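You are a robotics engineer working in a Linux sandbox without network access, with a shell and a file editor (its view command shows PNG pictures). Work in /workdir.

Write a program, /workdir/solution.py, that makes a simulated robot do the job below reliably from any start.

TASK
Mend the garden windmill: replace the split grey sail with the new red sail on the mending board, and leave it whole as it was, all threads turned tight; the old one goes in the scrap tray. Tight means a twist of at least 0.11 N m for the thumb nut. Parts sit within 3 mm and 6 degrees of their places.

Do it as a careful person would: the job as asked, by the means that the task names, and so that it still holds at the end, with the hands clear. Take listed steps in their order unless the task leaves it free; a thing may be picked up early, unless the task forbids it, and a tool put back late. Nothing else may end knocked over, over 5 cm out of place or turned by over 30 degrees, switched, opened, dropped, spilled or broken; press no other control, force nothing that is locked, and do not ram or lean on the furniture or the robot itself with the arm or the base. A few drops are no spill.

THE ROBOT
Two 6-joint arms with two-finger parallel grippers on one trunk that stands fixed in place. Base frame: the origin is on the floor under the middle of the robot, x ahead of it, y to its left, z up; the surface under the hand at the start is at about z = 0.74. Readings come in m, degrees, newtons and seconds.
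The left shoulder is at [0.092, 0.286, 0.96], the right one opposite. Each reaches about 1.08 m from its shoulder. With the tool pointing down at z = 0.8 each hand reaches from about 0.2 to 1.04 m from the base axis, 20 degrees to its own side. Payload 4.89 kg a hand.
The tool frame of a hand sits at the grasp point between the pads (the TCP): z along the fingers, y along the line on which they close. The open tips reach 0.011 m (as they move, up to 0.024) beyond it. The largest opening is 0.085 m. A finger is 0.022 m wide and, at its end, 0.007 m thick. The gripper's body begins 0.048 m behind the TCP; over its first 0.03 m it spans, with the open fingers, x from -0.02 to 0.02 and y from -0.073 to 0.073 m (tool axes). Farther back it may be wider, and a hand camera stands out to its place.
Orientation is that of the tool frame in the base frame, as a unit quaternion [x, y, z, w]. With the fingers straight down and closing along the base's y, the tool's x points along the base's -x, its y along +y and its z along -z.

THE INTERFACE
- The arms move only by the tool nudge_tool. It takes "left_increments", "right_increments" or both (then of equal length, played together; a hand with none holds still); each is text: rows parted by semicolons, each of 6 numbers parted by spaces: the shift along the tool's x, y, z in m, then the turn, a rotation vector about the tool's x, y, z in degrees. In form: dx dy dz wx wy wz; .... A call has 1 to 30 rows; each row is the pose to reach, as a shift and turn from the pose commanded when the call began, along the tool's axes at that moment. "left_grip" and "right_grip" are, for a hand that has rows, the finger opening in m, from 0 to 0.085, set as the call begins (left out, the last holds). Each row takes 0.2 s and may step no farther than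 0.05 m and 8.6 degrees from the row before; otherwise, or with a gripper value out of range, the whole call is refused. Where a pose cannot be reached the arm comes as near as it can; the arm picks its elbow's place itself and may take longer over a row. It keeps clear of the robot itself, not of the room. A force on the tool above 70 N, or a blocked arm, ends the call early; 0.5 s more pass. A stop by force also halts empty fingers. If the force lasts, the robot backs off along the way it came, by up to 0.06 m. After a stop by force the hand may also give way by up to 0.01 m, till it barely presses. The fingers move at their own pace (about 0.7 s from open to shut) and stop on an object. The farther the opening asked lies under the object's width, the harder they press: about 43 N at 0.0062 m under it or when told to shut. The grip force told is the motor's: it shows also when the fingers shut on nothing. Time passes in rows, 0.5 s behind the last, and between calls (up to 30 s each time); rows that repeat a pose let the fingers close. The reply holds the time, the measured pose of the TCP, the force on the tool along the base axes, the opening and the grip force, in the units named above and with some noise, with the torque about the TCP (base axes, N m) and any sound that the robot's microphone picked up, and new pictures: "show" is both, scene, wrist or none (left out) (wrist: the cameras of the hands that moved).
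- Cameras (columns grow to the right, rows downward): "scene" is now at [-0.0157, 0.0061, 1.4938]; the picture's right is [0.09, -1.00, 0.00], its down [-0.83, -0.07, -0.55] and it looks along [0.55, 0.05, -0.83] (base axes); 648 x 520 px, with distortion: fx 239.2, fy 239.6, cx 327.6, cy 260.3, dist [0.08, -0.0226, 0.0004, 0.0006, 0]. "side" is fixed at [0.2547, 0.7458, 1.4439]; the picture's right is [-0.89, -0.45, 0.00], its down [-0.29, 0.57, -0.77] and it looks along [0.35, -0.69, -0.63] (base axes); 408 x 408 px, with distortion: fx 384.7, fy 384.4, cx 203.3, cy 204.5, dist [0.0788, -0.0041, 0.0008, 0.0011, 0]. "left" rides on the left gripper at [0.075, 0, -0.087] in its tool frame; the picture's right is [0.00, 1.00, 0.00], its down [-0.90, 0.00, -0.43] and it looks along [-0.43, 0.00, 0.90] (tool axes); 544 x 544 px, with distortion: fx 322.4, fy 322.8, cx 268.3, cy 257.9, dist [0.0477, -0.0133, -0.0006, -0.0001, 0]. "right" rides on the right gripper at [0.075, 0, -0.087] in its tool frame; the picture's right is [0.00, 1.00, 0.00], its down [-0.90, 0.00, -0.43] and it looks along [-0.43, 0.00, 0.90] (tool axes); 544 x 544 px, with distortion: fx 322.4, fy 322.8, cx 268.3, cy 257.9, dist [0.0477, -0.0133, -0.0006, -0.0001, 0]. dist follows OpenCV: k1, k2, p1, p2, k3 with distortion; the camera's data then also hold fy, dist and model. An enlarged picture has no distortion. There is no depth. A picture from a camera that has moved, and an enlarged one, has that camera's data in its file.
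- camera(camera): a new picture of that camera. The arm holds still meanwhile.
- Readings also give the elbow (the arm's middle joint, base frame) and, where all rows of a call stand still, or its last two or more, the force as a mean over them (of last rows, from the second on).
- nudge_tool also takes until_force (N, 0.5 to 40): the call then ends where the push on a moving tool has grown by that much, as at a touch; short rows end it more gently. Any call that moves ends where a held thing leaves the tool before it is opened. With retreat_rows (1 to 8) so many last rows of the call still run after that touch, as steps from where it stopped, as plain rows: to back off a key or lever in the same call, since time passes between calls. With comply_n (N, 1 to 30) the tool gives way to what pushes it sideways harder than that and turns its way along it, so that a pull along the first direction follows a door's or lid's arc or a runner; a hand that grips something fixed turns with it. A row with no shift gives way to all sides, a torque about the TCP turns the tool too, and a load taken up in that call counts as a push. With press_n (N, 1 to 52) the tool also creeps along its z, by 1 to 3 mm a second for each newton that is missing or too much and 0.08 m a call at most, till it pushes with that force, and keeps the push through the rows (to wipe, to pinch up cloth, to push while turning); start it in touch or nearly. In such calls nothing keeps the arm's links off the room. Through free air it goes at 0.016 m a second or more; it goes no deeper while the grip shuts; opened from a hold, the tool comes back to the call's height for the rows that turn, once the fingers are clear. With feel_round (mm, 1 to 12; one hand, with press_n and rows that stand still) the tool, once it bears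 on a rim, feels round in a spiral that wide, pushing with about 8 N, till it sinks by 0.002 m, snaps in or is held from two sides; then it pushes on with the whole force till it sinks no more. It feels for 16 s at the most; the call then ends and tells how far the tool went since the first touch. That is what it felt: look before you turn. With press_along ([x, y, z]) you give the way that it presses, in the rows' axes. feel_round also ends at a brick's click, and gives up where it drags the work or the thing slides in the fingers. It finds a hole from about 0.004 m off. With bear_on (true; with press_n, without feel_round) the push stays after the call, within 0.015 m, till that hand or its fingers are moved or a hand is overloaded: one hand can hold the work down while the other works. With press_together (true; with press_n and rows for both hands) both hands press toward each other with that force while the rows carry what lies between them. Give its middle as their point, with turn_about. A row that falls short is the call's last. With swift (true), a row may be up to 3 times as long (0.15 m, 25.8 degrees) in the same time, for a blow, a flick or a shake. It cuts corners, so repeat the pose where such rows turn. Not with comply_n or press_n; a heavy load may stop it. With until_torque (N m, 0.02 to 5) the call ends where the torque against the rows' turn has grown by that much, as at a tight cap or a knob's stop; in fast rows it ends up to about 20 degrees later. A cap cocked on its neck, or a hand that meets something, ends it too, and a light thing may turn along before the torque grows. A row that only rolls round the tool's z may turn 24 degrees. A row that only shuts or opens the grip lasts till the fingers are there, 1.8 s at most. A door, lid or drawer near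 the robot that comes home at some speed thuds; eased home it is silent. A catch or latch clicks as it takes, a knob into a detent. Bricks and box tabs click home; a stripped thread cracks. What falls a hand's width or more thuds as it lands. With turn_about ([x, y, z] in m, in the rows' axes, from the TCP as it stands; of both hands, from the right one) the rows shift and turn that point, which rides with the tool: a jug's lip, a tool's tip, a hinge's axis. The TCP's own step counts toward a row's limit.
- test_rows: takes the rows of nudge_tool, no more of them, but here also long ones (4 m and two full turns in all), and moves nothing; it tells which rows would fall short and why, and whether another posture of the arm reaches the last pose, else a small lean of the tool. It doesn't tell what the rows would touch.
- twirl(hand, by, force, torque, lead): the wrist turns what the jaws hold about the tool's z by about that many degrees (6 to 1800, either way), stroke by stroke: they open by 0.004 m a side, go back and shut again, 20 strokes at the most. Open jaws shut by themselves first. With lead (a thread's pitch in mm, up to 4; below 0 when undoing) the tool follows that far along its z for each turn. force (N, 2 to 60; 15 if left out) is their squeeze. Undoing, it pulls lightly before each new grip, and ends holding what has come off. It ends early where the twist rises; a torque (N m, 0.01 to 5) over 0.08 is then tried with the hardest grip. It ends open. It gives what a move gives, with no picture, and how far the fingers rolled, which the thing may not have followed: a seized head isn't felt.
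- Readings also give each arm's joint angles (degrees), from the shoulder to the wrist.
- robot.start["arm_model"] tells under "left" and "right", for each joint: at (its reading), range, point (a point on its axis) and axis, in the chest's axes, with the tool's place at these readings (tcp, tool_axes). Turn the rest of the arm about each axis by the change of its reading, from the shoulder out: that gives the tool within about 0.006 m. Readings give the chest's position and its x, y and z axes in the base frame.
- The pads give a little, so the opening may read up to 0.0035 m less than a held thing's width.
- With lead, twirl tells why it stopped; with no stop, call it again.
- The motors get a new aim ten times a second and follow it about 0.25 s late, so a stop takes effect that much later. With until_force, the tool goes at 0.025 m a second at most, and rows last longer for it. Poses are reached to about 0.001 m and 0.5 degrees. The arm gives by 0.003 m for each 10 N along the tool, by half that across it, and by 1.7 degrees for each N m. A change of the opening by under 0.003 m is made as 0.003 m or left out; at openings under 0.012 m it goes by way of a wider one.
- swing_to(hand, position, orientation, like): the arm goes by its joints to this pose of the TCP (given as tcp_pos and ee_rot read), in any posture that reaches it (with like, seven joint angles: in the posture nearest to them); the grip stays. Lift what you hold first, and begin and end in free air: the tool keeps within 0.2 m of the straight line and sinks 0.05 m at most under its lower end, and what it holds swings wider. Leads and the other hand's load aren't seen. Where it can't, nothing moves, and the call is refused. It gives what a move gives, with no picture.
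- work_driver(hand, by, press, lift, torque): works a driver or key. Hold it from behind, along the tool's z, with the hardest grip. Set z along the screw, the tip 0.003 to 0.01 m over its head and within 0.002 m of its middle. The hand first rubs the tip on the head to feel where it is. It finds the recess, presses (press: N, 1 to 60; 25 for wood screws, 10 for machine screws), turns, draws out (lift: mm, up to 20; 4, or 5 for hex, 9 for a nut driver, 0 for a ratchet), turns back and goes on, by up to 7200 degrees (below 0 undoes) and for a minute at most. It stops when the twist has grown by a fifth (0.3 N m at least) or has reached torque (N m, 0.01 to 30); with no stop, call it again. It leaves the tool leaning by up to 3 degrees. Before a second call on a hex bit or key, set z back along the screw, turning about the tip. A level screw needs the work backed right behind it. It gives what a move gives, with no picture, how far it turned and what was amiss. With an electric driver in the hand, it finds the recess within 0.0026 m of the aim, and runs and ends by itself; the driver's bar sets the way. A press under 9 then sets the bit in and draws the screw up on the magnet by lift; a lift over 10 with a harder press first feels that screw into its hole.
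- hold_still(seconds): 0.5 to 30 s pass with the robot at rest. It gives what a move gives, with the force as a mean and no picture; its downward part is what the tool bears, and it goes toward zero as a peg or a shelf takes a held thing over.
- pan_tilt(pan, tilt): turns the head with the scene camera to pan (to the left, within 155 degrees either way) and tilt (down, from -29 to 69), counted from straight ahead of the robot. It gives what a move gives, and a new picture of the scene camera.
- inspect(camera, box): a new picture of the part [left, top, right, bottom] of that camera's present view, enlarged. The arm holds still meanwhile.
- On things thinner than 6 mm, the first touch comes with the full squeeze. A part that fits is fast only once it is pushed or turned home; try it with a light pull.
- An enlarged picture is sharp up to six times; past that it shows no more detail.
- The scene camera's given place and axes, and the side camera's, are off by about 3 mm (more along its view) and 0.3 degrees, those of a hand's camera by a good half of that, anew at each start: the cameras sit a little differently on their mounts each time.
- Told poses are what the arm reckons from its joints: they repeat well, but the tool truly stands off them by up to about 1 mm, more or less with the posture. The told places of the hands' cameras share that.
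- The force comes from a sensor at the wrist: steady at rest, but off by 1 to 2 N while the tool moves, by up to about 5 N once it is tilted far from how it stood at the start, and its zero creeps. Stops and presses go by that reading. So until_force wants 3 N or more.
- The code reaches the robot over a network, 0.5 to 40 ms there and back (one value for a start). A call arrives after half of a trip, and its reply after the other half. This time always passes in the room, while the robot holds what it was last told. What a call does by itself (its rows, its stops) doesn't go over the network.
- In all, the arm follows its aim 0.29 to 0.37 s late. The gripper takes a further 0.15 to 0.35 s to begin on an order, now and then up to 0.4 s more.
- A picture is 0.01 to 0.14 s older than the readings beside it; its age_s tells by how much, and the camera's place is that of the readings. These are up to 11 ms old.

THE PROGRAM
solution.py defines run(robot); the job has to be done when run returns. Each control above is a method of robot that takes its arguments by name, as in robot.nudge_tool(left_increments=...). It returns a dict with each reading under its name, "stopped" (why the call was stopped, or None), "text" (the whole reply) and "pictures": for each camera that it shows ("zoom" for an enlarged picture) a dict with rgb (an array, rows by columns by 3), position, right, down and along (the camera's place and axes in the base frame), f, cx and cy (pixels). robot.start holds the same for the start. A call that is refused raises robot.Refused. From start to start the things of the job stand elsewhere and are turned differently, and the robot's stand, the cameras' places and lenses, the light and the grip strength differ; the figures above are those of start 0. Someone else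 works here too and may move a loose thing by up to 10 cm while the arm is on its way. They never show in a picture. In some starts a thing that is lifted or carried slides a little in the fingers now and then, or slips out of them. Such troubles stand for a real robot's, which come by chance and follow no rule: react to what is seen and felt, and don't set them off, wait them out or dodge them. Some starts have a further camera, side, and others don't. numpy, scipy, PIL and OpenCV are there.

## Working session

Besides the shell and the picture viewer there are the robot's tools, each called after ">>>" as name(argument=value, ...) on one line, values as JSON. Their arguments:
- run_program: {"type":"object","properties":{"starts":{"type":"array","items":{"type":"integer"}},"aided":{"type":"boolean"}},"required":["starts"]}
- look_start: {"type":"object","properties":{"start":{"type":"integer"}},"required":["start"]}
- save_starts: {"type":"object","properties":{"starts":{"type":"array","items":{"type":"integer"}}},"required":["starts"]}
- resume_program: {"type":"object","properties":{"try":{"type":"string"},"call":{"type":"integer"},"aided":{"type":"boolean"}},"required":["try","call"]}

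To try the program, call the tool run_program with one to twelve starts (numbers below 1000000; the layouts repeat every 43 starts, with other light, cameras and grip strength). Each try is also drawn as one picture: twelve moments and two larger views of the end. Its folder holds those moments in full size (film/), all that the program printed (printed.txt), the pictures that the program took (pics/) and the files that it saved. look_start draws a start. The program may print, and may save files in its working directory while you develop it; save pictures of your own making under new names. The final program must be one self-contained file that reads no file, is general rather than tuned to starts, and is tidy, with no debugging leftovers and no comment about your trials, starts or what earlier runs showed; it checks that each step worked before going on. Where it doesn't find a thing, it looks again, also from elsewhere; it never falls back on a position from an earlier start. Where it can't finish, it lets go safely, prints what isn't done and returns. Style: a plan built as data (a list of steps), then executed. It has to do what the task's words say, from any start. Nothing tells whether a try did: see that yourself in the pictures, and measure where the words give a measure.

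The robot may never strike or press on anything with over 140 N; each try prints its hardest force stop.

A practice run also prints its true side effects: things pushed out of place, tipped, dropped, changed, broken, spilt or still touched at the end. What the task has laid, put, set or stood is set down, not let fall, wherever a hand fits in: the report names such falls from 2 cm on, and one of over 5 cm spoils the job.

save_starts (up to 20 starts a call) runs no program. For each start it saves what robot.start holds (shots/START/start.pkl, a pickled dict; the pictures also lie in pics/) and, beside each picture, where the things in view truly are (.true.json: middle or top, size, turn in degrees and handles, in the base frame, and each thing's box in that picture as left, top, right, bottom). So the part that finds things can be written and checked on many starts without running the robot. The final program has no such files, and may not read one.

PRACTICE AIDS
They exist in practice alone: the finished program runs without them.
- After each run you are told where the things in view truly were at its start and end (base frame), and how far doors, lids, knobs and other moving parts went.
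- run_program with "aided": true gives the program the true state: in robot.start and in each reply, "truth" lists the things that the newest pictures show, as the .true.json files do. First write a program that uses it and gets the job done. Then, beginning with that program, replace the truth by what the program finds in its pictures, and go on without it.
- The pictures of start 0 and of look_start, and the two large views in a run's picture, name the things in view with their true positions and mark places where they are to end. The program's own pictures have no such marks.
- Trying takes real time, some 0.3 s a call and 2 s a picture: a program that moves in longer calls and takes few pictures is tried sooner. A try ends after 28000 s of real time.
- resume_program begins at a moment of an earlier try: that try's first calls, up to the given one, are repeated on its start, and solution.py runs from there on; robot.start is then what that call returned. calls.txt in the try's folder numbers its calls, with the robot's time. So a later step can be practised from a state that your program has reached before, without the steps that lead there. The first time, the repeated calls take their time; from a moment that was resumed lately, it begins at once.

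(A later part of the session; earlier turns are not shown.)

View /workdir/pics/m.png

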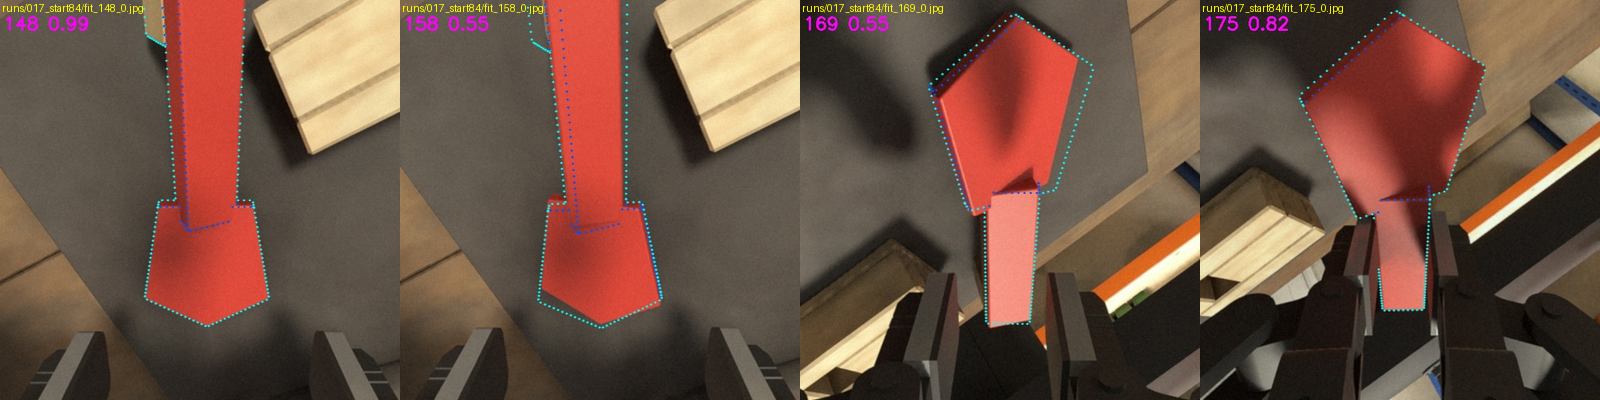

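```bash
cd /workdir && wc -l src/*.py && cat src/10_geometry.py src/20_shapes.py src/25_parts.py
```

```text
   97 src/10_geometry.py
  144 src/20_shapes.py
  151 src/25_parts.py
  195 src/30_vision.py
  188 src/40_arm.py
  282 src/50_bench.py
  285 src/60_hands.py
  246 src/70_job.py
 1588 total
"""Mends the garden windmill: the split grey sail goes to the scrap tray and the new red one takes its place.

Every thing is found by fitting a model of its edges to camera pictures. The plan is the list at the end.
"""
import functools
import itertools
import math
from collections import namedtuple

import cv2
import numpy as np
from scipy.spatial import ConvexHull
from scipy.spatial.transform import Rotation

MM = 0.001
X, Y, Z = np.eye(3)
TABLE = 0.74  # the table's rough height; the true one follows from the pictures


# ---------------------------------------------------------------- poses (4 x 4 matrices)

def unit(v):
    v = np.asarray(v, float)
    return v / np.linalg.norm(v, axis=-1, keepdims=True)


def shift(x=0.0, y=0.0, z=0.0):
    pose = np.eye(4)
    pose[:3, 3] = x, y, z
    return pose


def turn(axis, degrees=1.0):
    pose = np.eye(4)
    pose[:3, :3] = cv2.Rodrigues(np.asarray(axis, float) * math.radians(degrees))[0]
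    return pose


def inverse(pose):
    return np.linalg.inv(pose)


def carry(pose, points):
    """Points of a pose's own frame, in the frame that the pose is given in."""
    return np.asarray(points, float) @ pose[:3, :3].T + pose[:3, 3]


def place(pose):
    return pose[:3, 3].copy()


def moved_to(pose, point):
    pose = pose.copy()
    pose[:3, 3] = point
    return pose


def about(point, pose):
    """The same turn, about a point."""
    return shift(*point) @ pose @ shift(*-np.asarray(point))


def rotation_vector(pose):
    """The pose's turn as an axis whose length is the angle in degrees."""
    return Rotation.from_matrix(pose[:3, :3]).as_rotvec(degrees=True)


def heading(vector):
    return math.degrees(math.atan2(vector[1], vector[0]))


def angle_between(a, b):
    return math.degrees(math.acos(np.clip(unit(a) @ unit(b), -1, 1)))


def wrapped(degrees, period=360.0):
    return (degrees + period / 2) % period - period / 2


def distance(a, b):
    return float(np.linalg.norm(place(a) - place(b)))


def lean(tool):
    """How many degrees the fingers are from pointing straight down."""
    return angle_between(tool[:3, 2], -Z)


def frame(axes, origin):
    pose = shift(*origin)
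    pose[:3, :3] = Rotation.from_matrix(np.column_stack(axes)).as_matrix()
    return pose


def tool_down(yaw, pitch=0.0):
    """Fingers down with the hand's camera facing yaw; pitch leans the fingers the same way."""
    return turn(Z, yaw) @ turn(Y, 180 - pitch)


# ---------------------------------------------------------------- shapes

def ramp(value, low, high):
    return np.clip((value - low) / (high - low), 0, 1)


# How much a pixel looks like a material, from its log red/green, log green/blue and log green.
TINTS = {
    "red": lambda a, b, g: ramp(a - 2 * np.abs(b - 0.1), 0.2, 0.38),
    "yellow": lambda a, b, g: ramp(b, 0.42, 0.6),
    "green": lambda a, b, g: np.maximum(ramp(-a, 0.05, 0.18) * ramp(b, 0.04, 0.12),
                                        ramp(-a, -0.06, 0.02) * ramp(b, 0.3, 0.45) * ramp(-g, -4.8, -4.5)),
    "wood": lambda a, b, g: (np.maximum(ramp(b, 0.1, 0.18), ramp(g, 5.3, 5.45))
                             * ramp(-a, -0.45, -0.33) * ramp(-b, -0.6, -0.45)),
    "black": lambda a, b, g: ramp(-a - b, -0.35, -0.15) * ramp(-g, -5.2, -4.9),
    "pale": lambda a, b, g: ramp(-np.abs(a) - np.abs(b), -0.4, -0.25) * ramp(g, 4.4, 4.8),
    "grey": lambda a, b, g: ramp(-np.abs(a) - np.abs(b), -0.5, -0.35) * ramp(g, 3.7, 4.1),
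    "steel": lambda a, b, g: ramp(-np.abs(a) - np.abs(b), -0.4, -0.25),
}
TINT_NAMES = [*TINTS, None]  # a solid without a tint takes up room, but its edges are not looked for
VIVID = np.array([name in ("red", "yellow", "green") for name in TINT_NAMES])


class Solid:
    """A convex piece of a thing, given by its corners in mm."""

    def __init__(self, corners, tint=None, bevel=0.0):
        self.corners = np.array(corners, float) * MM
        self.tint, self.bevel = tint, bevel * MM
        equations = ConvexHull(self.corners).equations
        self.planes = equations[np.unique(np.round(equations, 5) + 0.0, axis=0, return_index=True)[1]]

    def moved(self, pose):
        return Solid(carry(pose, self.corners) / MM, self.tint, self.bevel / MM)

    def clearance(self, points):
        """How far outside the points are, at the least."""
        return (points @ self.planes[:, :3].T + self.planes[:, 3]).max(axis=-1)

    def crossing(self, eye, points):
        """Where the rays from eye (0) through points (1) enter the solid; infinity where they miss."""
        at_eye = self.planes[:, :3] @ eye + self.planes[:, 3] + 0.1 * MM
        rate = (points - eye) @ self.planes[:, :3].T
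        reach = -at_eye / np.where(np.abs(rate) < 1e-12, 1e-12, rate)
        enter = np.where(rate < 0, reach, 0).max(axis=1)
        leave = np.where(rate >= 0, reach, np.inf).min(axis=1)
        return np.where(enter < leave, enter, np.inf)

    def edges(self):
        """Each edge as its two ends and the normals of its two faces."""
        on = np.abs(self.corners @ self.planes[:, :3].T + self.planes[:, 3]) < 1e-6
        for i, j in itertools.combinations(range(len(self.planes)), 2):
            ends = self.corners[on[:, i] & on[:, j]]
            if len(ends) == 2:
                yield ends[0], ends[1], self.planes[i, :3], self.planes[j, :3]


class Shape:
    """Solids, with marks (outlines of holes) on their faces, and blinds: solids that only hide edges."""

    def __init__(self, solids, marks=(), spacing=2.0, blinds=()):
        self.solids, self.marks, self.blinds = solids, marks, list(blinds)
        self.corners = np.vstack([solid.corners for solid in solids])
        self.middle = (self.corners.min(axis=0) + self.corners.max(axis=0)) / 2
        self.size = 2 * np.linalg.norm(self.corners - self.middle, axis=1).max()
        lines = [(*edge, solid.bevel, solid.tint) for solid in solids for edge in solid.edges()]
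        for outline, facing, tint in marks:
            ring = np.array(outline, float) * MM
            lines += [(a, b, facing, facing, 0.0, tint) for a, b in zip(ring, np.roll(ring, 1, axis=0))]
        rows = []
        for a, b, one, other, bevel, tint in lines:
            count = math.ceil(np.linalg.norm(b - a) / (spacing * MM))
            rows += [(*(a + (b - a) * (k + 0.5) / count), *unit(b - a), *one, *other, bevel, TINT_NAMES.index(tint))
                     for k in range(count)]
        rows = np.array(rows)
        rows = rows[self.clearance(rows[:, :3]) > -0.3 * MM]
        self.points, self.tangents, self.one, self.other = np.split(rows[:, :12], 4, axis=1)
        self.bevels, self.tints = rows[:, 12:13], rows[:, 13].astype(int)

    def clearance(self, points):
        return np.min([solid.clearance(points) for solid in self.solids], axis=0)

    def seen_from(self, eye):
        """The edge points visible from eye: places, outward normals across the sight line, tints, outline flags."""
        sight = unit(eye - self.points)
        first, second = ((normals * sight).sum(axis=1) > 0.02 for normals in (self.one, self.other))
        fold = (self.one * self.other).sum(axis=1, keepdims=True)
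        rim = first != second
        keep = (rim | (first & second & ((fold[:, 0] < 0.9) | (fold[:, 0] > 0.9999)))) & (self.tints < len(TINTS))
        across = unit(np.cross(self.tangents, sight) + 1e-9)
        bisector = self.one + self.other
        across *= np.where((across * bisector).sum(axis=1, keepdims=True) < 0, -1, 1)
        points = self.points + self.bevels * (np.where(rim[:, None], across, unit(bisector)) - bisector / (1 + fold))
        points, across, rim, tints = points[keep], across[keep], rim[keep], self.tints[keep]
        hidden, backed = np.zeros(len(points), bool), np.zeros(len(points), bool)
        for solid in self.solids + self.blinds:
            hidden |= solid.crossing(eye, self.points[keep]) < 1
            backed |= (tints == TINT_NAMES.index(solid.tint)) & (solid.crossing(eye, points + MM * across) < np.inf)
        return points[~hidden], across[~hidden], tints[~hidden], (rim & ~backed)[~hidden]


def assembled(pieces, blinds):
    """One shape from lists of shapes with their poses."""
    def solids(group):
        return [solid.moved(pose) for shape, pose in group for solid in shape.solids]

    marks = [(carry(pose, np.array(outline) * MM) / MM, pose[:3, :3] @ facing, tint)
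             for shape, pose in pieces for outline, facing, tint in shape.marks]
    return Shape(solids(pieces), marks, blinds=solids(blinds))


def room_between(shape, pose, other, other_pose):
    """The free space between two shapes; negative where they overlap."""
    relative = inverse(other_pose) @ pose
    apart = np.linalg.norm(carry(relative, shape.middle) - other.middle) - (shape.size + other.size) / 2
    if apart > 0.02:
        return apart
    return min(other.clearance(carry(relative, np.vstack([shape.points, shape.corners]))).min(),
               shape.clearance(carry(inverse(relative), np.vstack([other.points, other.corners]))).min())


def underside(shape, pose):
    return carry(pose, shape.corners)[:, 2].min()


def laid(shape, attitude, point):
    """The pose of a shape that lies in this attitude with its middle over a point of a level surface."""
    middle = carry(attitude, shape.middle)
    return shift(*(point - np.array([middle[0], middle[1], underside(shape, attitude)]))) @ attitude


def box(xs, ys, zs):
    return list(itertools.product(xs, ys, zs))


def rectangle(x, y, z):
    return np.array([(x, y, z), (-x, y, z), (-x, -y, z), (x, -y, z)])


def polygon(radius, *heights, sides=24):
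    angles = np.arange(sides) * 2 * math.pi / sides
    return [(radius * math.cos(a), radius * math.sin(a), z) for z in heights for a in angles]


# ---------------------------------------------------------------- the hand and the things of the job

def tip_reach(gap):
    """How far the finger tips stand beyond the TCP at an opening."""
    return math.sqrt(0.0575 ** 2 - (gap / 2 - 0.0055) ** 2) - 0.033


@functools.lru_cache(maxsize=None)
def hand_shape(gap_mm, whole=True):
    """The gripper in its tool frame; without whole, only what its own camera sees of it."""
    h, t = gap_mm / 2, tip_reach(gap_mm * MM) / MM
    finger = [(h, t), (h + 7, t), (h + 13, t - 7), (h + 14, t - 38), (h, t - 38)]
    linkage = [(h + 1, t - 38), (h + 14, t - 36), (h + 32, t - 47), (58 + h / 4, -62), (58 + h / 4, -90), (7, -85)]
    solids = [Solid([(x, side * y, z) for x in (-half, half) for y, z in outline])
              for half, outline in ((11, finger), (19, linkage)) for side in (1, -1)]
    solids.append(Solid(box((-20, 20), (-43, 43), (-90, -63))))
    if whole:
        solids += [Solid(box((-54, 40), (-40, 40), (-260, -82))), Solid(box((40, 98), (-20, 20), (-120, -80)))]
    return Shape(solids, spacing=5)


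# A grip is the tool's pose in a thing's frame. Its play is how much wider than the thing the fingers open.
Grip = namedtuple("Grip", "pose width play cost")
WIDE, NARROW = 12 * MM, 6 * MM


def grips_across(point, closing, width, depths, cost=0.0):
    """Grips whose fingers close on a point from all round; sizes in mm.

    The tips pass the point by one of the depths; the first is the best.
    """
    first = unit(np.cross(closing, X if abs(closing[0]) < 0.5 and abs(closing[2]) > 0.5 else Z))
    for across, angle, (rank, depth) in itertools.product((closing, -closing), range(0, 360, 15), enumerate(depths)):
        along = carry(turn(closing, angle), first)
        origin = np.array(point) * MM + (depth * MM - tip_reach(width * MM)) * along
        pose = frame([np.cross(across, along), across, along], origin)
        yield Grip(pose, width * MM, WIDE, cost + 0.4 * rank)
        yield Grip(pose, width * MM, NARROW, cost + 0.4 * rank + 1.5)


def ring_grips(height, width, depths, step, thickness):
    """Grips on a ring's rim, and for want of those on its faces."""
    across = [grip for angle in np.arange(22.5, 202.5, step)
              for grip in grips_across((0, 0, height), carry(turn(Z, angle), X), width, depths)]
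    return across + list(grips_across((0, 0, thickness / 2), Z, thickness, (3,), 2.0))


def ring_shape(solids, height, bore):
    tint = solids[0].tint
    return Shape(solids, [(polygon(bore, height), Z, tint), (polygon(bore, 0), -Z, tint)])


BLADE_PITCH = shift(z=6) @ turn(X, 23.7)


def sail_shape(tint):
    """A sail: x runs from its peg to its tip, and the origin is where the peg meets the arm."""
    blade = [(x, side * y, z) for x, y in ((52.7, 16), (94.5, 24.9), (110.5, 0)) for side in (1, -1) for z in (-2.5, 2.5)]
    return Shape([Solid(box((-7, 58.7), (-9, 9), (0, 12)), tint, 1),
                  Solid(np.unique(carry(BLADE_PITCH, blade), axis=0), tint, 0.9),
                  Solid(box((-7, 7), (-9, 9), (-18, 0)), "wood", 1)])


def sail_seat(quarter, droop=0.0):
    """A sail's pose in the hub; once let go, it droops over the hub's edge."""
    return turn(Z, 90 * quarter) @ shift(19 * MM) @ about(13 * MM * X, turn(Y, droop))


def both_ways(*halves):
    return [(-half, half) for half in halves]


# The hub's frame lies on the stud in the hub's top face, with x along the split sail.
STUD_TOP, THREAD_PITCH, SAIL_DROOP = 48 * MM, 1.25 * MM, 2.5
HUB = Shape([Solid(box(*both_ways(32, 32), (-24, 0)), "wood", 1), Solid(polygon(4, 0, 47) + polygon(3, 48), "steel")],
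            [(rectangle(7.4, 9.4, 0) + 19 * X, Z, "wood")])
DISC = ring_shape([Solid(polygon(27, 0, 12), "yellow")], 12, 4.5)
BEAD = ring_shape([Solid(polygon(10.95, 0, 14), "green")], 14, 4.6)
NUT = ring_shape([Solid(polygon(15.95, 4.3, 17.2, sides=8), "black"), Solid(polygon(10.9, 0, 4.3), "black")], 17.2, 4.24)
RED_SAIL, WHITE_SAIL, GREY_SAIL = sail_shape("red"), sail_shape("pale"), sail_shape("grey")
TRAY = Shape([Solid(box(*both_ways(84, 59), (0, 4)))]
             + [Solid(box((81 * side, 84 * side), (-59, 59), (0, 27.5))) for side in (1, -1)]
             + [Solid(box((-84, 84), (56 * side, 59 * side), (0, 27.5))) for side in (1, -1)],
             [(rectangle(84, 59, 27.5), Z, "steel"), (rectangle(80.5, 55.5, 4.5), Z, "steel")], spacing=4)

# The board's frame lies in its top face under the hub, with y along the stake.
HUB_HEIGHT = 60 * MM
STAKE = Shape([Solid(box((-20, 20), (-30, 320), (0, 20)), "wood", 1)], spacing=5)
BOARD = Shape([Solid(box((-150, 170), (-340, 340), (-12, 0))),             # the board
               Solid(box((-900, 900), (-900, 900), (-50, -12))),           # the table
               Solid(box((-110, -70), (-235, -165), (0, 24))),             # the holder for a spare sail
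               Solid(box((-32, 32), (-42, 30), (0, 36))),                  # the chocks at the stake's head
               Solid(box((-32, 32), (220, 250), (0, 20)))], spacing=12)    # and at its foot
SURROUNDINGS = Shape([Solid([(x, y, z) for x, z in ((175, 0), (240, 265), (500, 265), (500, 0)) for y in (-300, 400)])]
                     + [Solid(box((-200, 500), (410 * side, 900 * side), (0, 80))) for side in (1, -1)], spacing=40)

SAIL_GRIPS = [*grips_across((30, 0, 6), Y, 18, (5, 2)), *grips_across((37, 0, 6), Y, 18, (5.5, 2)),  # the arm's sides
              *(grip for x in (22, 13, 4) for grip in grips_across((x, 0, 6), Y, 18, (4, 2), 1.2 - x / 36)),
              *grips_across((34, 0, 6), Z, 12, (5, 0), 0.6),                                         # its faces
              *grips_across((0, 0, -11), Y, 18, (6, 2)), *grips_across((0, 0, -3), Z, 30, (6, 2)),   # the peg
              *grips_across((84, 0, 6), BLADE_PITCH[:3, 2], 5, (0, -8), 0.6),                        # the blade
              *grips_across((94, 0, 6), BLADE_PITCH[:3, 1], 49, (3, 0.5), 2.0)]

# Kinds of things. Looks are rough attitudes to search for, and rests those to lay a thing down in, the best first.
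# The period is the turn after which a thing looks the same upright.
Kind = namedtuple("Kind", "looks rests period grips")
ROUND = 15
UPRIGHT, ON_SIDE, UPSIDE_DOWN = np.eye(4), turn(X, 90) @ turn(Z, -22.5), turn(X, 180)
SIDES = [ON_SIDE @ turn(Z, spin) for spin in range(0, 360, 45)]
FIXTURE = Kind([UPRIGHT], [], 360, [])
SAIL = Kind([turn(Y, 12 * (abs(roll) < 60)) @ turn(X, roll) for roll in range(-170, 190, 40)],
            [[turn(Y, 7)], [turn(X, -90)], [turn(X, 170)], [turn(X, 90)]], 360, SAIL_GRIPS)
NUT_KIND = Kind([UPRIGHT, ON_SIDE, UPSIDE_DOWN], [[UPRIGHT], SIDES, [UPSIDE_DOWN]], 45,
                ring_grips(10.7, 29.6, (7, 3, -1, -3.5), 45, 17.2))
BEAD_KIND = Kind([UPRIGHT, ON_SIDE], [[UPRIGHT], SIDES], ROUND, ring_grips(7, 22, (4, 1, -2), 30, 14))
DISC_KIND = Kind([UPRIGHT, ON_SIDE], [[UPRIGHT], SIDES], ROUND, ring_grips(6, 54, (3.5, 1, -3), 30, 12))


class Thing:
    """Something on the bench. It lies loose or rides on its carrier, which is the hub or an arm.

    A part of the windmill has a seat, its pose in the hub's frame.
    """

    def __init__(self, name, shape, kind=FIXTURE, seat=None):
        self.name, self.shape, self.kind, self.seat = name, shape, kind, seat
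        self.carrier, self.local, self.lost = None, None, True

    @property
    def pose(self):
        return self.local if self.carrier is None else self.carrier.pose @ self.local

    @property
    def middle(self):
        return carry(self.pose, self.shape.middle)

    def settle(self, pose, carrier=None):
        self.carrier, self.lost = carrier, False
        self.local = pose if carrier is None else inverse(carrier.pose) @ pose

    def righted(self, pose):
        """The same pose; a round thing is spun on its axis till one of its grips closes level."""
        if self.kind.period > ROUND:
            return pose
        return pose @ turn(Z, heading(np.cross(Z, pose[:3, 2]) @ pose[:3, :3]) - 22.5)

    def lose(self):
        self.settle(self.pose)
        self.lost = True
```

```bash
cd /workdir && cat src/30_vision.py src/40_arm.py
```

```text
# ---------------------------------------------------------------- finding shapes in pictures

def camera_pose(picture):
    return frame([picture["right"], picture["down"], picture["along"]], picture["position"])


class View:
    """An enlarged (so undistorted) picture, with the known things that may hide parts of it."""

    def __init__(self, picture, pose, screens=()):
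        self.pose, self.screens = pose, list(screens)
        self.f, self.centre = picture["f"], np.array([picture["cx"], picture["cy"]])
        rgb = picture["rgb"].astype(np.float32)
        self.extent = np.array(rgb.shape[1::-1]) - 1
        self.levels = [np.log(cv2.GaussianBlur(rgb, (0, 0), blur) + 12) for blur in (1.0, 2.0, 4.0)]
        red, green, blue = np.moveaxis(self.levels[0], 2, 0)
        self.tints = np.array([tint(red - green, green - blue, green) for tint in TINTS.values()])

    def project(self, points):
        """Pixels of points, and the pixels per metre there."""
        local = carry(inverse(self.pose), points)
        scale = self.f / np.maximum(local[..., 2:], 0.01)
        return local[..., :2] * scale + self.centre, scale

    def shows(self, points):
        """Which points lie in the picture and behind no screen."""
        pixels = self.project(points)[0]
        shown = np.all((pixels > 3) & (pixels < self.extent - 3), axis=1)
        for shape, pose in self.screens:
            eye, local = carry(inverse(pose), place(self.pose)), carry(inverse(pose), points)
            for solid in shape.solids:
                shown &= solid.crossing(eye, local) >= 1
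        return shown

    def tint_at(self, tints, pixels):
        spot = np.clip(np.rint(pixels), 0, self.extent).astype(int)
        return self.tints[tints, spot[..., 1], spot[..., 0]]

    def edges_of(self, shape, pose):
        """The shape's visible edge points in the room, with their outward normals, tints and outline flags."""
        points, across, tints, outline = shape.seen_from(carry(inverse(pose), place(self.pose)))
        points, across = carry(pose, points), across @ pose[:3, :3].T
        shown = self.shows(points)
        return points[shown], across[shown], tints[shown], outline[shown]

    def contrast(self, pixels, normals, half):
        """The change of colour across pixels (rows of places), over half pixels to either side."""
        image = self.levels[int(half > 2) + int(half > 4)]
        along = 1.5 * half * normals[..., ::-1] * (1, -1)
        change = 0
        for side, aside in itertools.product((1, -1), (1, 0, -1)):
            spot = (pixels + side * half * normals + aside * along).astype(np.float32)
            change = change + side * cv2.remap(image, spot, None, cv2.INTER_LINEAR, borderMode=cv2.BORDER_REPLICATE)
        return np.linalg.norm(change, axis=-1) / 3

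    def likeness(self, pixels, normals, tints, outline, half):
        """How well the colours on both sides of pixels suit edges of these tints."""
        inner = self.tint_at(tints, pixels - half * normals)
        outer = self.tint_at(tints, pixels + half * normals)
        return np.where(outline, inner * (1 - np.where(VIVID[tints], 0.9, 0.3) * outer), 0.6 * np.maximum(inner, outer))

    def edge_map(self, tint, outline, direction, stride):
        """At every stride-th pixel, the worth of the best edge nearby that faces one of sixteen directions."""
        pixels = np.dstack(np.meshgrid(*(np.arange(0.0, size, stride) for size in self.extent)))
        normal = np.array([math.cos(direction * math.pi / 8), math.sin(direction * math.pi / 8)])
        half = max(1.2, 0.7 * stride)
        contrast = np.maximum(self.contrast(pixels, normal, half) - self.contrast(pixels, normal[::-1] * (1, -1), half), 0)
        worth = contrast / (contrast + 0.1) * self.likeness(pixels, normal, tint, outline, half + 1.5)
        near = cv2.dilate(worth.astype(np.float32), cv2.getStructuringElement(cv2.MORPH_ELLIPSE, (5, 5)))
        return np.pad(cv2.GaussianBlur(near, (0, 0), 1.0), 1)

    def match(self, edges, reach):
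        """For each edge point the way to the best picture edge within reach (m), and that edge's worth."""
        points, across, tints, outline = edges
        pixels, scale = self.project(points)
        normals = across @ self.pose[:3, :2]
        stretch = np.linalg.norm(normals, axis=1)
        normals = (normals / stretch[:, None])[:, None]
        span = max(reach * float(scale.mean()), 3.0)
        offsets = np.linspace(-span, span, 25)
        half = max(1.2, span / 12)
        spots = pixels[:, None] + offsets[:, None] * normals
        contrast = self.contrast(spots, normals, half)
        worth = contrast / (contrast + 0.1) * self.likeness(spots, normals, tints[:, None], outline[:, None], half + 2)
        before, peak, after = contrast[:, :-2], contrast[:, 1:-1], contrast[:, 2:]
        worth = worth[:, 1:-1] * ((peak >= before) & (peak >= after))
        best = np.arange(len(points)), np.argmax(worth * np.exp(-(offsets[1:-1] / span) ** 2), axis=1)
        fine = 0.5 * (before - after)[best] / np.minimum((before + after - 2 * peak)[best], -1e-6)
        found = offsets[1:-1][best[1]] + np.clip(fine, -1, 1) * span / 12
        return found * stretch / scale[:, 0], worth[best], span / float(scale.mean())


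class Camera:
    """A camera with what is learnt of its errors: offset along its own axes, bias along the base's."""

    def __init__(self, robot, name):
        self.robot, self.name, self.lens = robot, name, robot.start["pictures"][name]
        self.offset, self.bias = np.zeros(3), np.zeros(3)

    def enlarge(self, pose, point, size, screens):
        """A view of what lies within size about a point, for the camera at this pose."""
        local = carry(inverse(pose), point)
        extent = np.array(self.lens["rgb"].shape[1::-1])
        half = extent / 2 * np.clip(size * self.lens["f"] / local[2] / extent[1], 0.1, 1.0)
        flat = local[:2] / local[2]
        flat = flat * (1 + self.lens.get("dist", [0])[0] * flat @ flat)
        middle = np.clip(flat * self.lens["f"] + (self.lens["cx"], self.lens["cy"]), half, extent - half)
        corners = [int(value) for value in (*(middle - half), *(middle + half))]
        picture = self.robot.inspect(camera=self.name, box=corners)["pictures"]["zoom"]
        return View(picture, shift(*self.bias) @ camera_pose(picture) @ shift(*self.offset), screens)


# What a fit leaves as it is, of the shifts along and the turns about the base's x, y and z.
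FREE, LEVEL, FLAT = [], [3, 4], [2, 3, 4]


def fit(shape, pose, views, widest, held=FREE, calibrate=False):
    """Draws the shape's edges onto those in the views, searching within widest (mm) and then ever nearer.

    With calibrate, the views' common camera is also shifted on its mount.
    """
    damping = np.diag([1e6 if freedom in held else 0.01 for freedom in range(9)])
    for reach in [*np.geomspace(widest, 0.6, 3 + round(2.2 * math.log(widest))), 0.6]:
        middle = carry(pose, shape.middle)
        rows, gaps, worths, spans = [], [], [], []
        for view in views:
            edges = view.edges_of(shape, pose)
            if len(edges[0]) > 5:
                gap, worth, span = view.match(edges, reach * MM)
                rows.append(np.hstack([edges[1], np.cross(edges[0] - middle, edges[1]) / shape.size,
                                       -edges[1] @ view.pose[:3, :3] * calibrate]))
                gaps.append(gap), worths.append(worth ** 2), spans.append(np.full(len(gap), span))
        if not rows:
            break
        rows, gaps, worths, spans = (np.concatenate(parts) for parts in (rows, gaps, worths, spans))
        step = np.zeros(9)
        for width in (1.0, 0.5, 0.3, 0.2, 0.2):
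            weighted = rows.T * (worths / (1 + ((gaps - rows @ step) / (width * spans)) ** 2) ** 2)
            step = np.linalg.solve(weighted @ rows + damping, weighted @ gaps)
        pose = shift(*step[:3]) @ about(middle, turn(np.degrees(step[3:6] / shape.size))) @ pose
        if calibrate:
            for view in views:
                view.pose = view.pose @ shift(*step[6:])
    return pose


def agreement(shape, pose, views):
    """The share of the shape's edges that the views show where they should be; the worst view counts."""
    shares = []
    for view in views:
        edges = view.edges_of(shape, pose)
        if len(edges[0]) < 20:
            return 0.0
        worth = view.match(edges, max(0.6 * MM, shape.size / 150))[1]
        outline = edges[3]
        shares.append(np.average(ramp(worth / np.where(outline, 1, 0.6), 0.15, 0.4), weights=0.4 + 0.6 * outline))
    return float(min(shares))


def scan(kind, shape, view, centre, radius):
    """Rough poses in which a kind of thing may lie on the level of centre within a radius, the best first."""
    slack = max(2.5 * MM, shape.size / 25)
    stride = max(1.0, slack * float(view.project(centre)[1][0]) / 2.5)
    edge_map = functools.lru_cache(maxsize=None)(lambda *sort: view.edge_map(*sort, stride))
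    steps = np.arange(-radius, radius, slack)
    moves = np.array([(x, y, 0) for x in steps for y in steps if math.hypot(x, y) < radius])
    pixels = view.project(centre + moves + shape.middle[2] * Z)[0]
    possible = np.all((pixels > 0) & (pixels < view.extent), axis=1)
    vivid = shape.tints[VIVID[shape.tints]]
    if len(vivid):
        away = cv2.distanceTransform((view.tints[np.bincount(vivid).argmax()] < 0.5).astype(np.uint8), cv2.DIST_L2, 3)
        columns, rows = np.clip(pixels, 0, view.extent).astype(int).T
        possible &= away[rows, columns] < (0.35 * shape.size + 10 * MM) * view.project(centre)[1][0]
    moves, found = moves[possible], []
    for look in kind.looks if len(moves) else ():
        period = kind.period if abs(look[2, 2]) > 0.999 else 360
        for yaw in np.linspace(0, period, math.ceil(math.radians(period) * shape.size / slack / 4), endpoint=False):
            pose = laid(shape, turn(Z, yaw) @ look, centre)
            edges = shape.seen_from(carry(inverse(pose), place(view.pose)))
            chosen = np.linspace(0, len(edges[0]) - 1, 64).astype(int)
            points, across, tints, outline = (column[chosen] for column in edges)
            normals = across @ pose[:3, :3].T @ view.pose[:3, :2]
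            directions = np.rint(np.arctan2(normals[:, 1], normals[:, 0]) * 8 / math.pi).astype(int) % 16
            score = 0
            for point, *sort in zip(carry(pose, points), tints, outline, directions):
                worth = edge_map(*sort)
                cells = np.clip(view.project(point + moves)[0] / stride + 1.5, 0, np.array(worth.shape[::-1]) - 1)
                score = score + worth[cells[:, 1].astype(int), cells[:, 0].astype(int)]
            for _ in range(3):
                best = np.argmax(score)
                found.append((score[best], shift(*moves[best]) @ pose))
                score[np.linalg.norm(moves - moves[best], axis=1) < shape.size / 2] = 0
    return [pose for _, pose in sorted(found, key=lambda entry: -entry[0])]


# ---------------------------------------------------------------- one arm

class Trouble(Exception):
    """A step did not go as planned; it may be tried again after a new look."""


class Arm:
    """Kinematics, readings and moves of one arm."""

    def __init__(self, robot, side):
        self.robot, self.side = robot, side
        start = robot.start
        model = start["arm_model"][side]
        chest = frame(start["chest axes"], start["chest position"])
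        self.live = [i for i, (low, high) in enumerate(model["range"]) if high > low]
        self.zero = np.array(model["at"])[self.live]
        self.limits = np.array(model["range"])[self.live]
        self.pivots = carry(chest, model["point"])[self.live]
        self.axes = unit((np.array(model["axis"]) @ chest[:3, :3].T)[self.live])
        self.zero_pose = chest @ frame(model["tool_axes"], model["tcp"])
        self.camera = Camera(robot, side)
        self.note(start)
        self.aim = self.pose.copy()
        self.mount = inverse(self.pose) @ camera_pose(self.camera.lens)
        self.home = moved_to(tool_down(0), (0.47, 0.55 if side == "left" else -0.48, TABLE + 0.34))
        self.load, self.width = None, 0.0

    def note(self, reply):
        side = self.side + "_"
        self.pose = shift(*(reply[side + "tcp_pos"] + self.camera.bias))
        self.pose[:3, :3] = Rotation.from_quat(reply[side + "ee_rot"]).as_matrix()
        self.force = np.array(reply.get(side + "mean force", reply[side + "ft_force"]), float)
        self.moment = np.array(reply[side + "moment"], float)
        self.gap = reply[side + "finger_gap"]
        self.joints = np.array(reply[side + "joint angles"], float)[self.live]

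    def mind_load(self):
        if self.load and abs(self.gap - self.width) > 4 * MM:
            load, self.load = self.load, None
            load.lose()
            raise Trouble("the %s has left the fingers" % load.name)

    def rest(self):
        self.note(self.robot.hold_still(seconds=0.5))
        self.mind_load()

    def hand(self, whole=True):
        return hand_shape(round(self.gap / MM), whole)

    def forward(self, joints):
        """The tool's pose, and a point and the direction of each joint's axis."""
        chain, pivots, axes = np.eye(4), [], []
        for pivot, axis, angle in zip(self.pivots, self.axes, joints - self.zero):
            pivots.append(carry(chain, pivot))
            axes.append(chain[:3, :3] @ axis)
            step = turn(axis, angle)
            step[:3, 3] = pivot - step[:3, :3] @ pivot
            chain = chain @ step
        return chain @ self.zero_pose, np.array(pivots), np.array(axes)

    def solve(self, target):
        """Joint angles for a pose in the arm's usual posture, well inside all limits, or None."""
        if np.linalg.norm(carry(target, -0.24 * Z) - self.pivots[0]) > 0.97:
            return None
        joints = self.zero.copy()
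        for _ in range(30):
            pose, pivots, axes = self.forward(joints)
            roll = heading(pose[:3, :2].T @ target[:3, 0]) * np.sign(axes[5] @ pose[:3, 2])
            if abs(roll) > 30:
                joints[5] += roll
                continue
            twist = cv2.Rodrigues(target[:3, :3] @ pose[:3, :3].T)[0].ravel()
            error = np.r_[place(target) - place(pose), 0.3 * twist]
            if np.linalg.norm(error) < 0.5 * MM:
                joints[5] = wrapped(joints[5])
                inside = np.all((joints > self.limits[:, 0] + 5) & (joints < self.limits[:, 1] - 5))
                return joints if inside and joints[2] > 14 and 20 < joints[4] < 160 else None
            jacobian = np.vstack([np.cross(axes, place(pose) - pivots).T, 0.3 * axes.T])
            step = np.degrees(jacobian.T @ np.linalg.solve(jacobian @ jacobian.T + 1e-4 * np.eye(6), error))
            joints += step * min(1.0, 25 / np.abs(step).max())
        return None

    def roll_left(self, target, way):
        """How many degrees the wrist can roll on from a pose: way 1 is anticlockwise seen from above."""
        joints = self.solve(target)
        if joints is None:
            return 0.0
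        way *= np.sign(self.forward(joints)[2][5] @ Z)
        return self.limits[5, 1] - joints[5] if way > 0 else joints[5] - self.limits[5, 0]

    def play(self, poses, grip=None, **options):
        """Runs through poses, one a row. Gives the reason of an early stop, or None."""
        for first in range(0, len(poses), 30):
            batch = poses[first:first + 30]
            steps = [inverse(self.aim) @ pose for pose in batch]
            rows = "; ".join(" ".join("%.5f" % v for v in (*place(s), *rotation_vector(s))) for s in steps)
            order = {self.side + "_increments": rows, **options}
            if grip is not None:
                order[self.side + "_grip"] = float(np.clip(grip, 0, 0.085))
            reply = self.robot.nudge_tool(**order)
            self.note(reply)
            self.aim = self.pose.copy() if reply["stopped"] else batch[-1]
            self.mind_load()
            if reply["stopped"]:
                return reply["stopped"]
        return None

    def leg(self, start, end, pace):
        """Rows along a straight line that ease in and out; the wrist turns the way its joints allow."""
        between = inverse(start) @ end
        spin = rotation_vector(between)
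        facing = lambda s: start @ turn(spin, s)
        if np.linalg.norm(spin) > 5:
            first, last = self.solve(start), self.solve(end)
            first = self.joints if first is None else first
            if last is None:
                raise Trouble("the %s arm cannot reach where it should go" % self.side)
            miss = [rotation_vector(inverse(self.forward(q)[0]) @ pose) for q, pose in ((first, start), (last, end))]
            facing = lambda s: self.forward(first + s * (last - first))[0] @ turn((1 - s) * miss[0] + s * miss[1])
        marks = [facing(s) for s in np.linspace(0, 1, 9)]
        swing = 8 * max(np.linalg.norm(rotation_vector(inverse(a) @ b)) for a, b in zip(marks, marks[1:]))
        count = max(1, math.ceil(max(distance(start, end) / pace, swing / 8.0)))
        speeds = [1.0] * count if count < 3 else [0.5] + [1.0] * (count - 1) + [0.6, 0.2]
        shares = np.cumsum(speeds) / sum(speeds)
        return [moved_to(facing(s), (1 - s) * place(start) + s * place(end)) for s in shares[:-1]] + [end]

    def trim(self, trust):
        """Corrects the reckoning of the commanded pose by a share of what the readings show."""
        miss = inverse(self.aim) @ self.pose
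        self.aim = self.aim @ shift(*trust * place(miss)) @ turn(rotation_vector(miss), min(trust, 0.35))

    def go(self, *targets, grip=None, pace=45 * MM, trust=0.5):
        """Moves through free air by way of the targets."""
        legs = list(zip((self.aim,) + targets, targets))
        rows = [row for start, end in legs for row in self.leg(start, end, pace)]
        stopped = self.play(rows + rows[-1:], grip)
        if stopped:
            raise Trouble("the %s arm was stopped: %s" % (self.side, stopped))
        self.trim(max(trust, 0.9 * ramp(sum(distance(*leg) for leg in legs), 0.05, 0.2)))
        if distance(self.pose, targets[-1]) > 8 * MM:
            raise Trouble("the %s arm fell short of its aim" % self.side)

    def feel(self, target, pace=2 * MM, force=4.0):
        """Creeps toward a pose of the same orientation, and tells whether it met something on the way."""
        start = place(self.aim)
        points = np.linspace(start, place(target), 1 + math.ceil(distance(self.aim, target) / pace + 0.01))
        met = self.play([moved_to(target, point) for point in points[1:]], until_force=force)
        if met:
            way = unit(place(target) - start)
            self.aim = moved_to(target, start + way * (way @ (place(self.pose) - start)))
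        return bool(met)

    def feel_round(self):
        """Presses a held ring down and circles with it, till it slips over what it has caught on."""
        self.play([self.aim] * 2, press_n=5, feel_round=3, press_along=(self.aim[:3, :3].T @ -Z).tolist())
        self.aim = self.pose.copy()

    def set_gap(self, gap):
        self.play([self.aim] * 3, gap)

    def grasp(self, width):
        """Shuts the fingers hard, and checks that they hold something of this width."""
        self.set_gap(max(0.0, width - 6.5 * MM))
        if abs(self.gap - width) > 2.5 * MM:
            self.set_gap(self.gap)
            raise Trouble("the %s fingers shut to %.0f mm instead of %.0f" % (self.side, self.gap / MM, width / MM))
        self.width = width

    def stroke(self, axis, degrees, rise=0.0, pace=22.0, **options):
        """Turns the tool about the upright line through a point, rising meanwhile."""
        start = self.aim
        centred = np.linalg.norm((place(start) - axis)[:2]) < 0.6 * MM and lean(start) < 0.7
        speeds = [0.3, 0.6] + [1.0] * math.ceil(abs(degrees) / (pace if centred else 8.0) - 0.9)
        shares = np.cumsum(speeds) / sum(speeds)
        turned = lambda s: start @ turn(Z, -degrees * s) if centred else about(axis, turn(Z, degrees * s)) @ start
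        return self.play([shift(z=rise * s) @ turned(s) for s in shares], **options)

    def tug(self, *stages):
        """Pulls through poses, and tells whether the held thing resists. If so, the tool goes back."""
        start, slack = self.aim, self.force[2]
        for pose in stages:
            self.play([pose] * 5)
            if self.force[2] < slack - 1.1:
                self.play([stages[0]] * 2 + [start] * 2)
                return True
        return False
```

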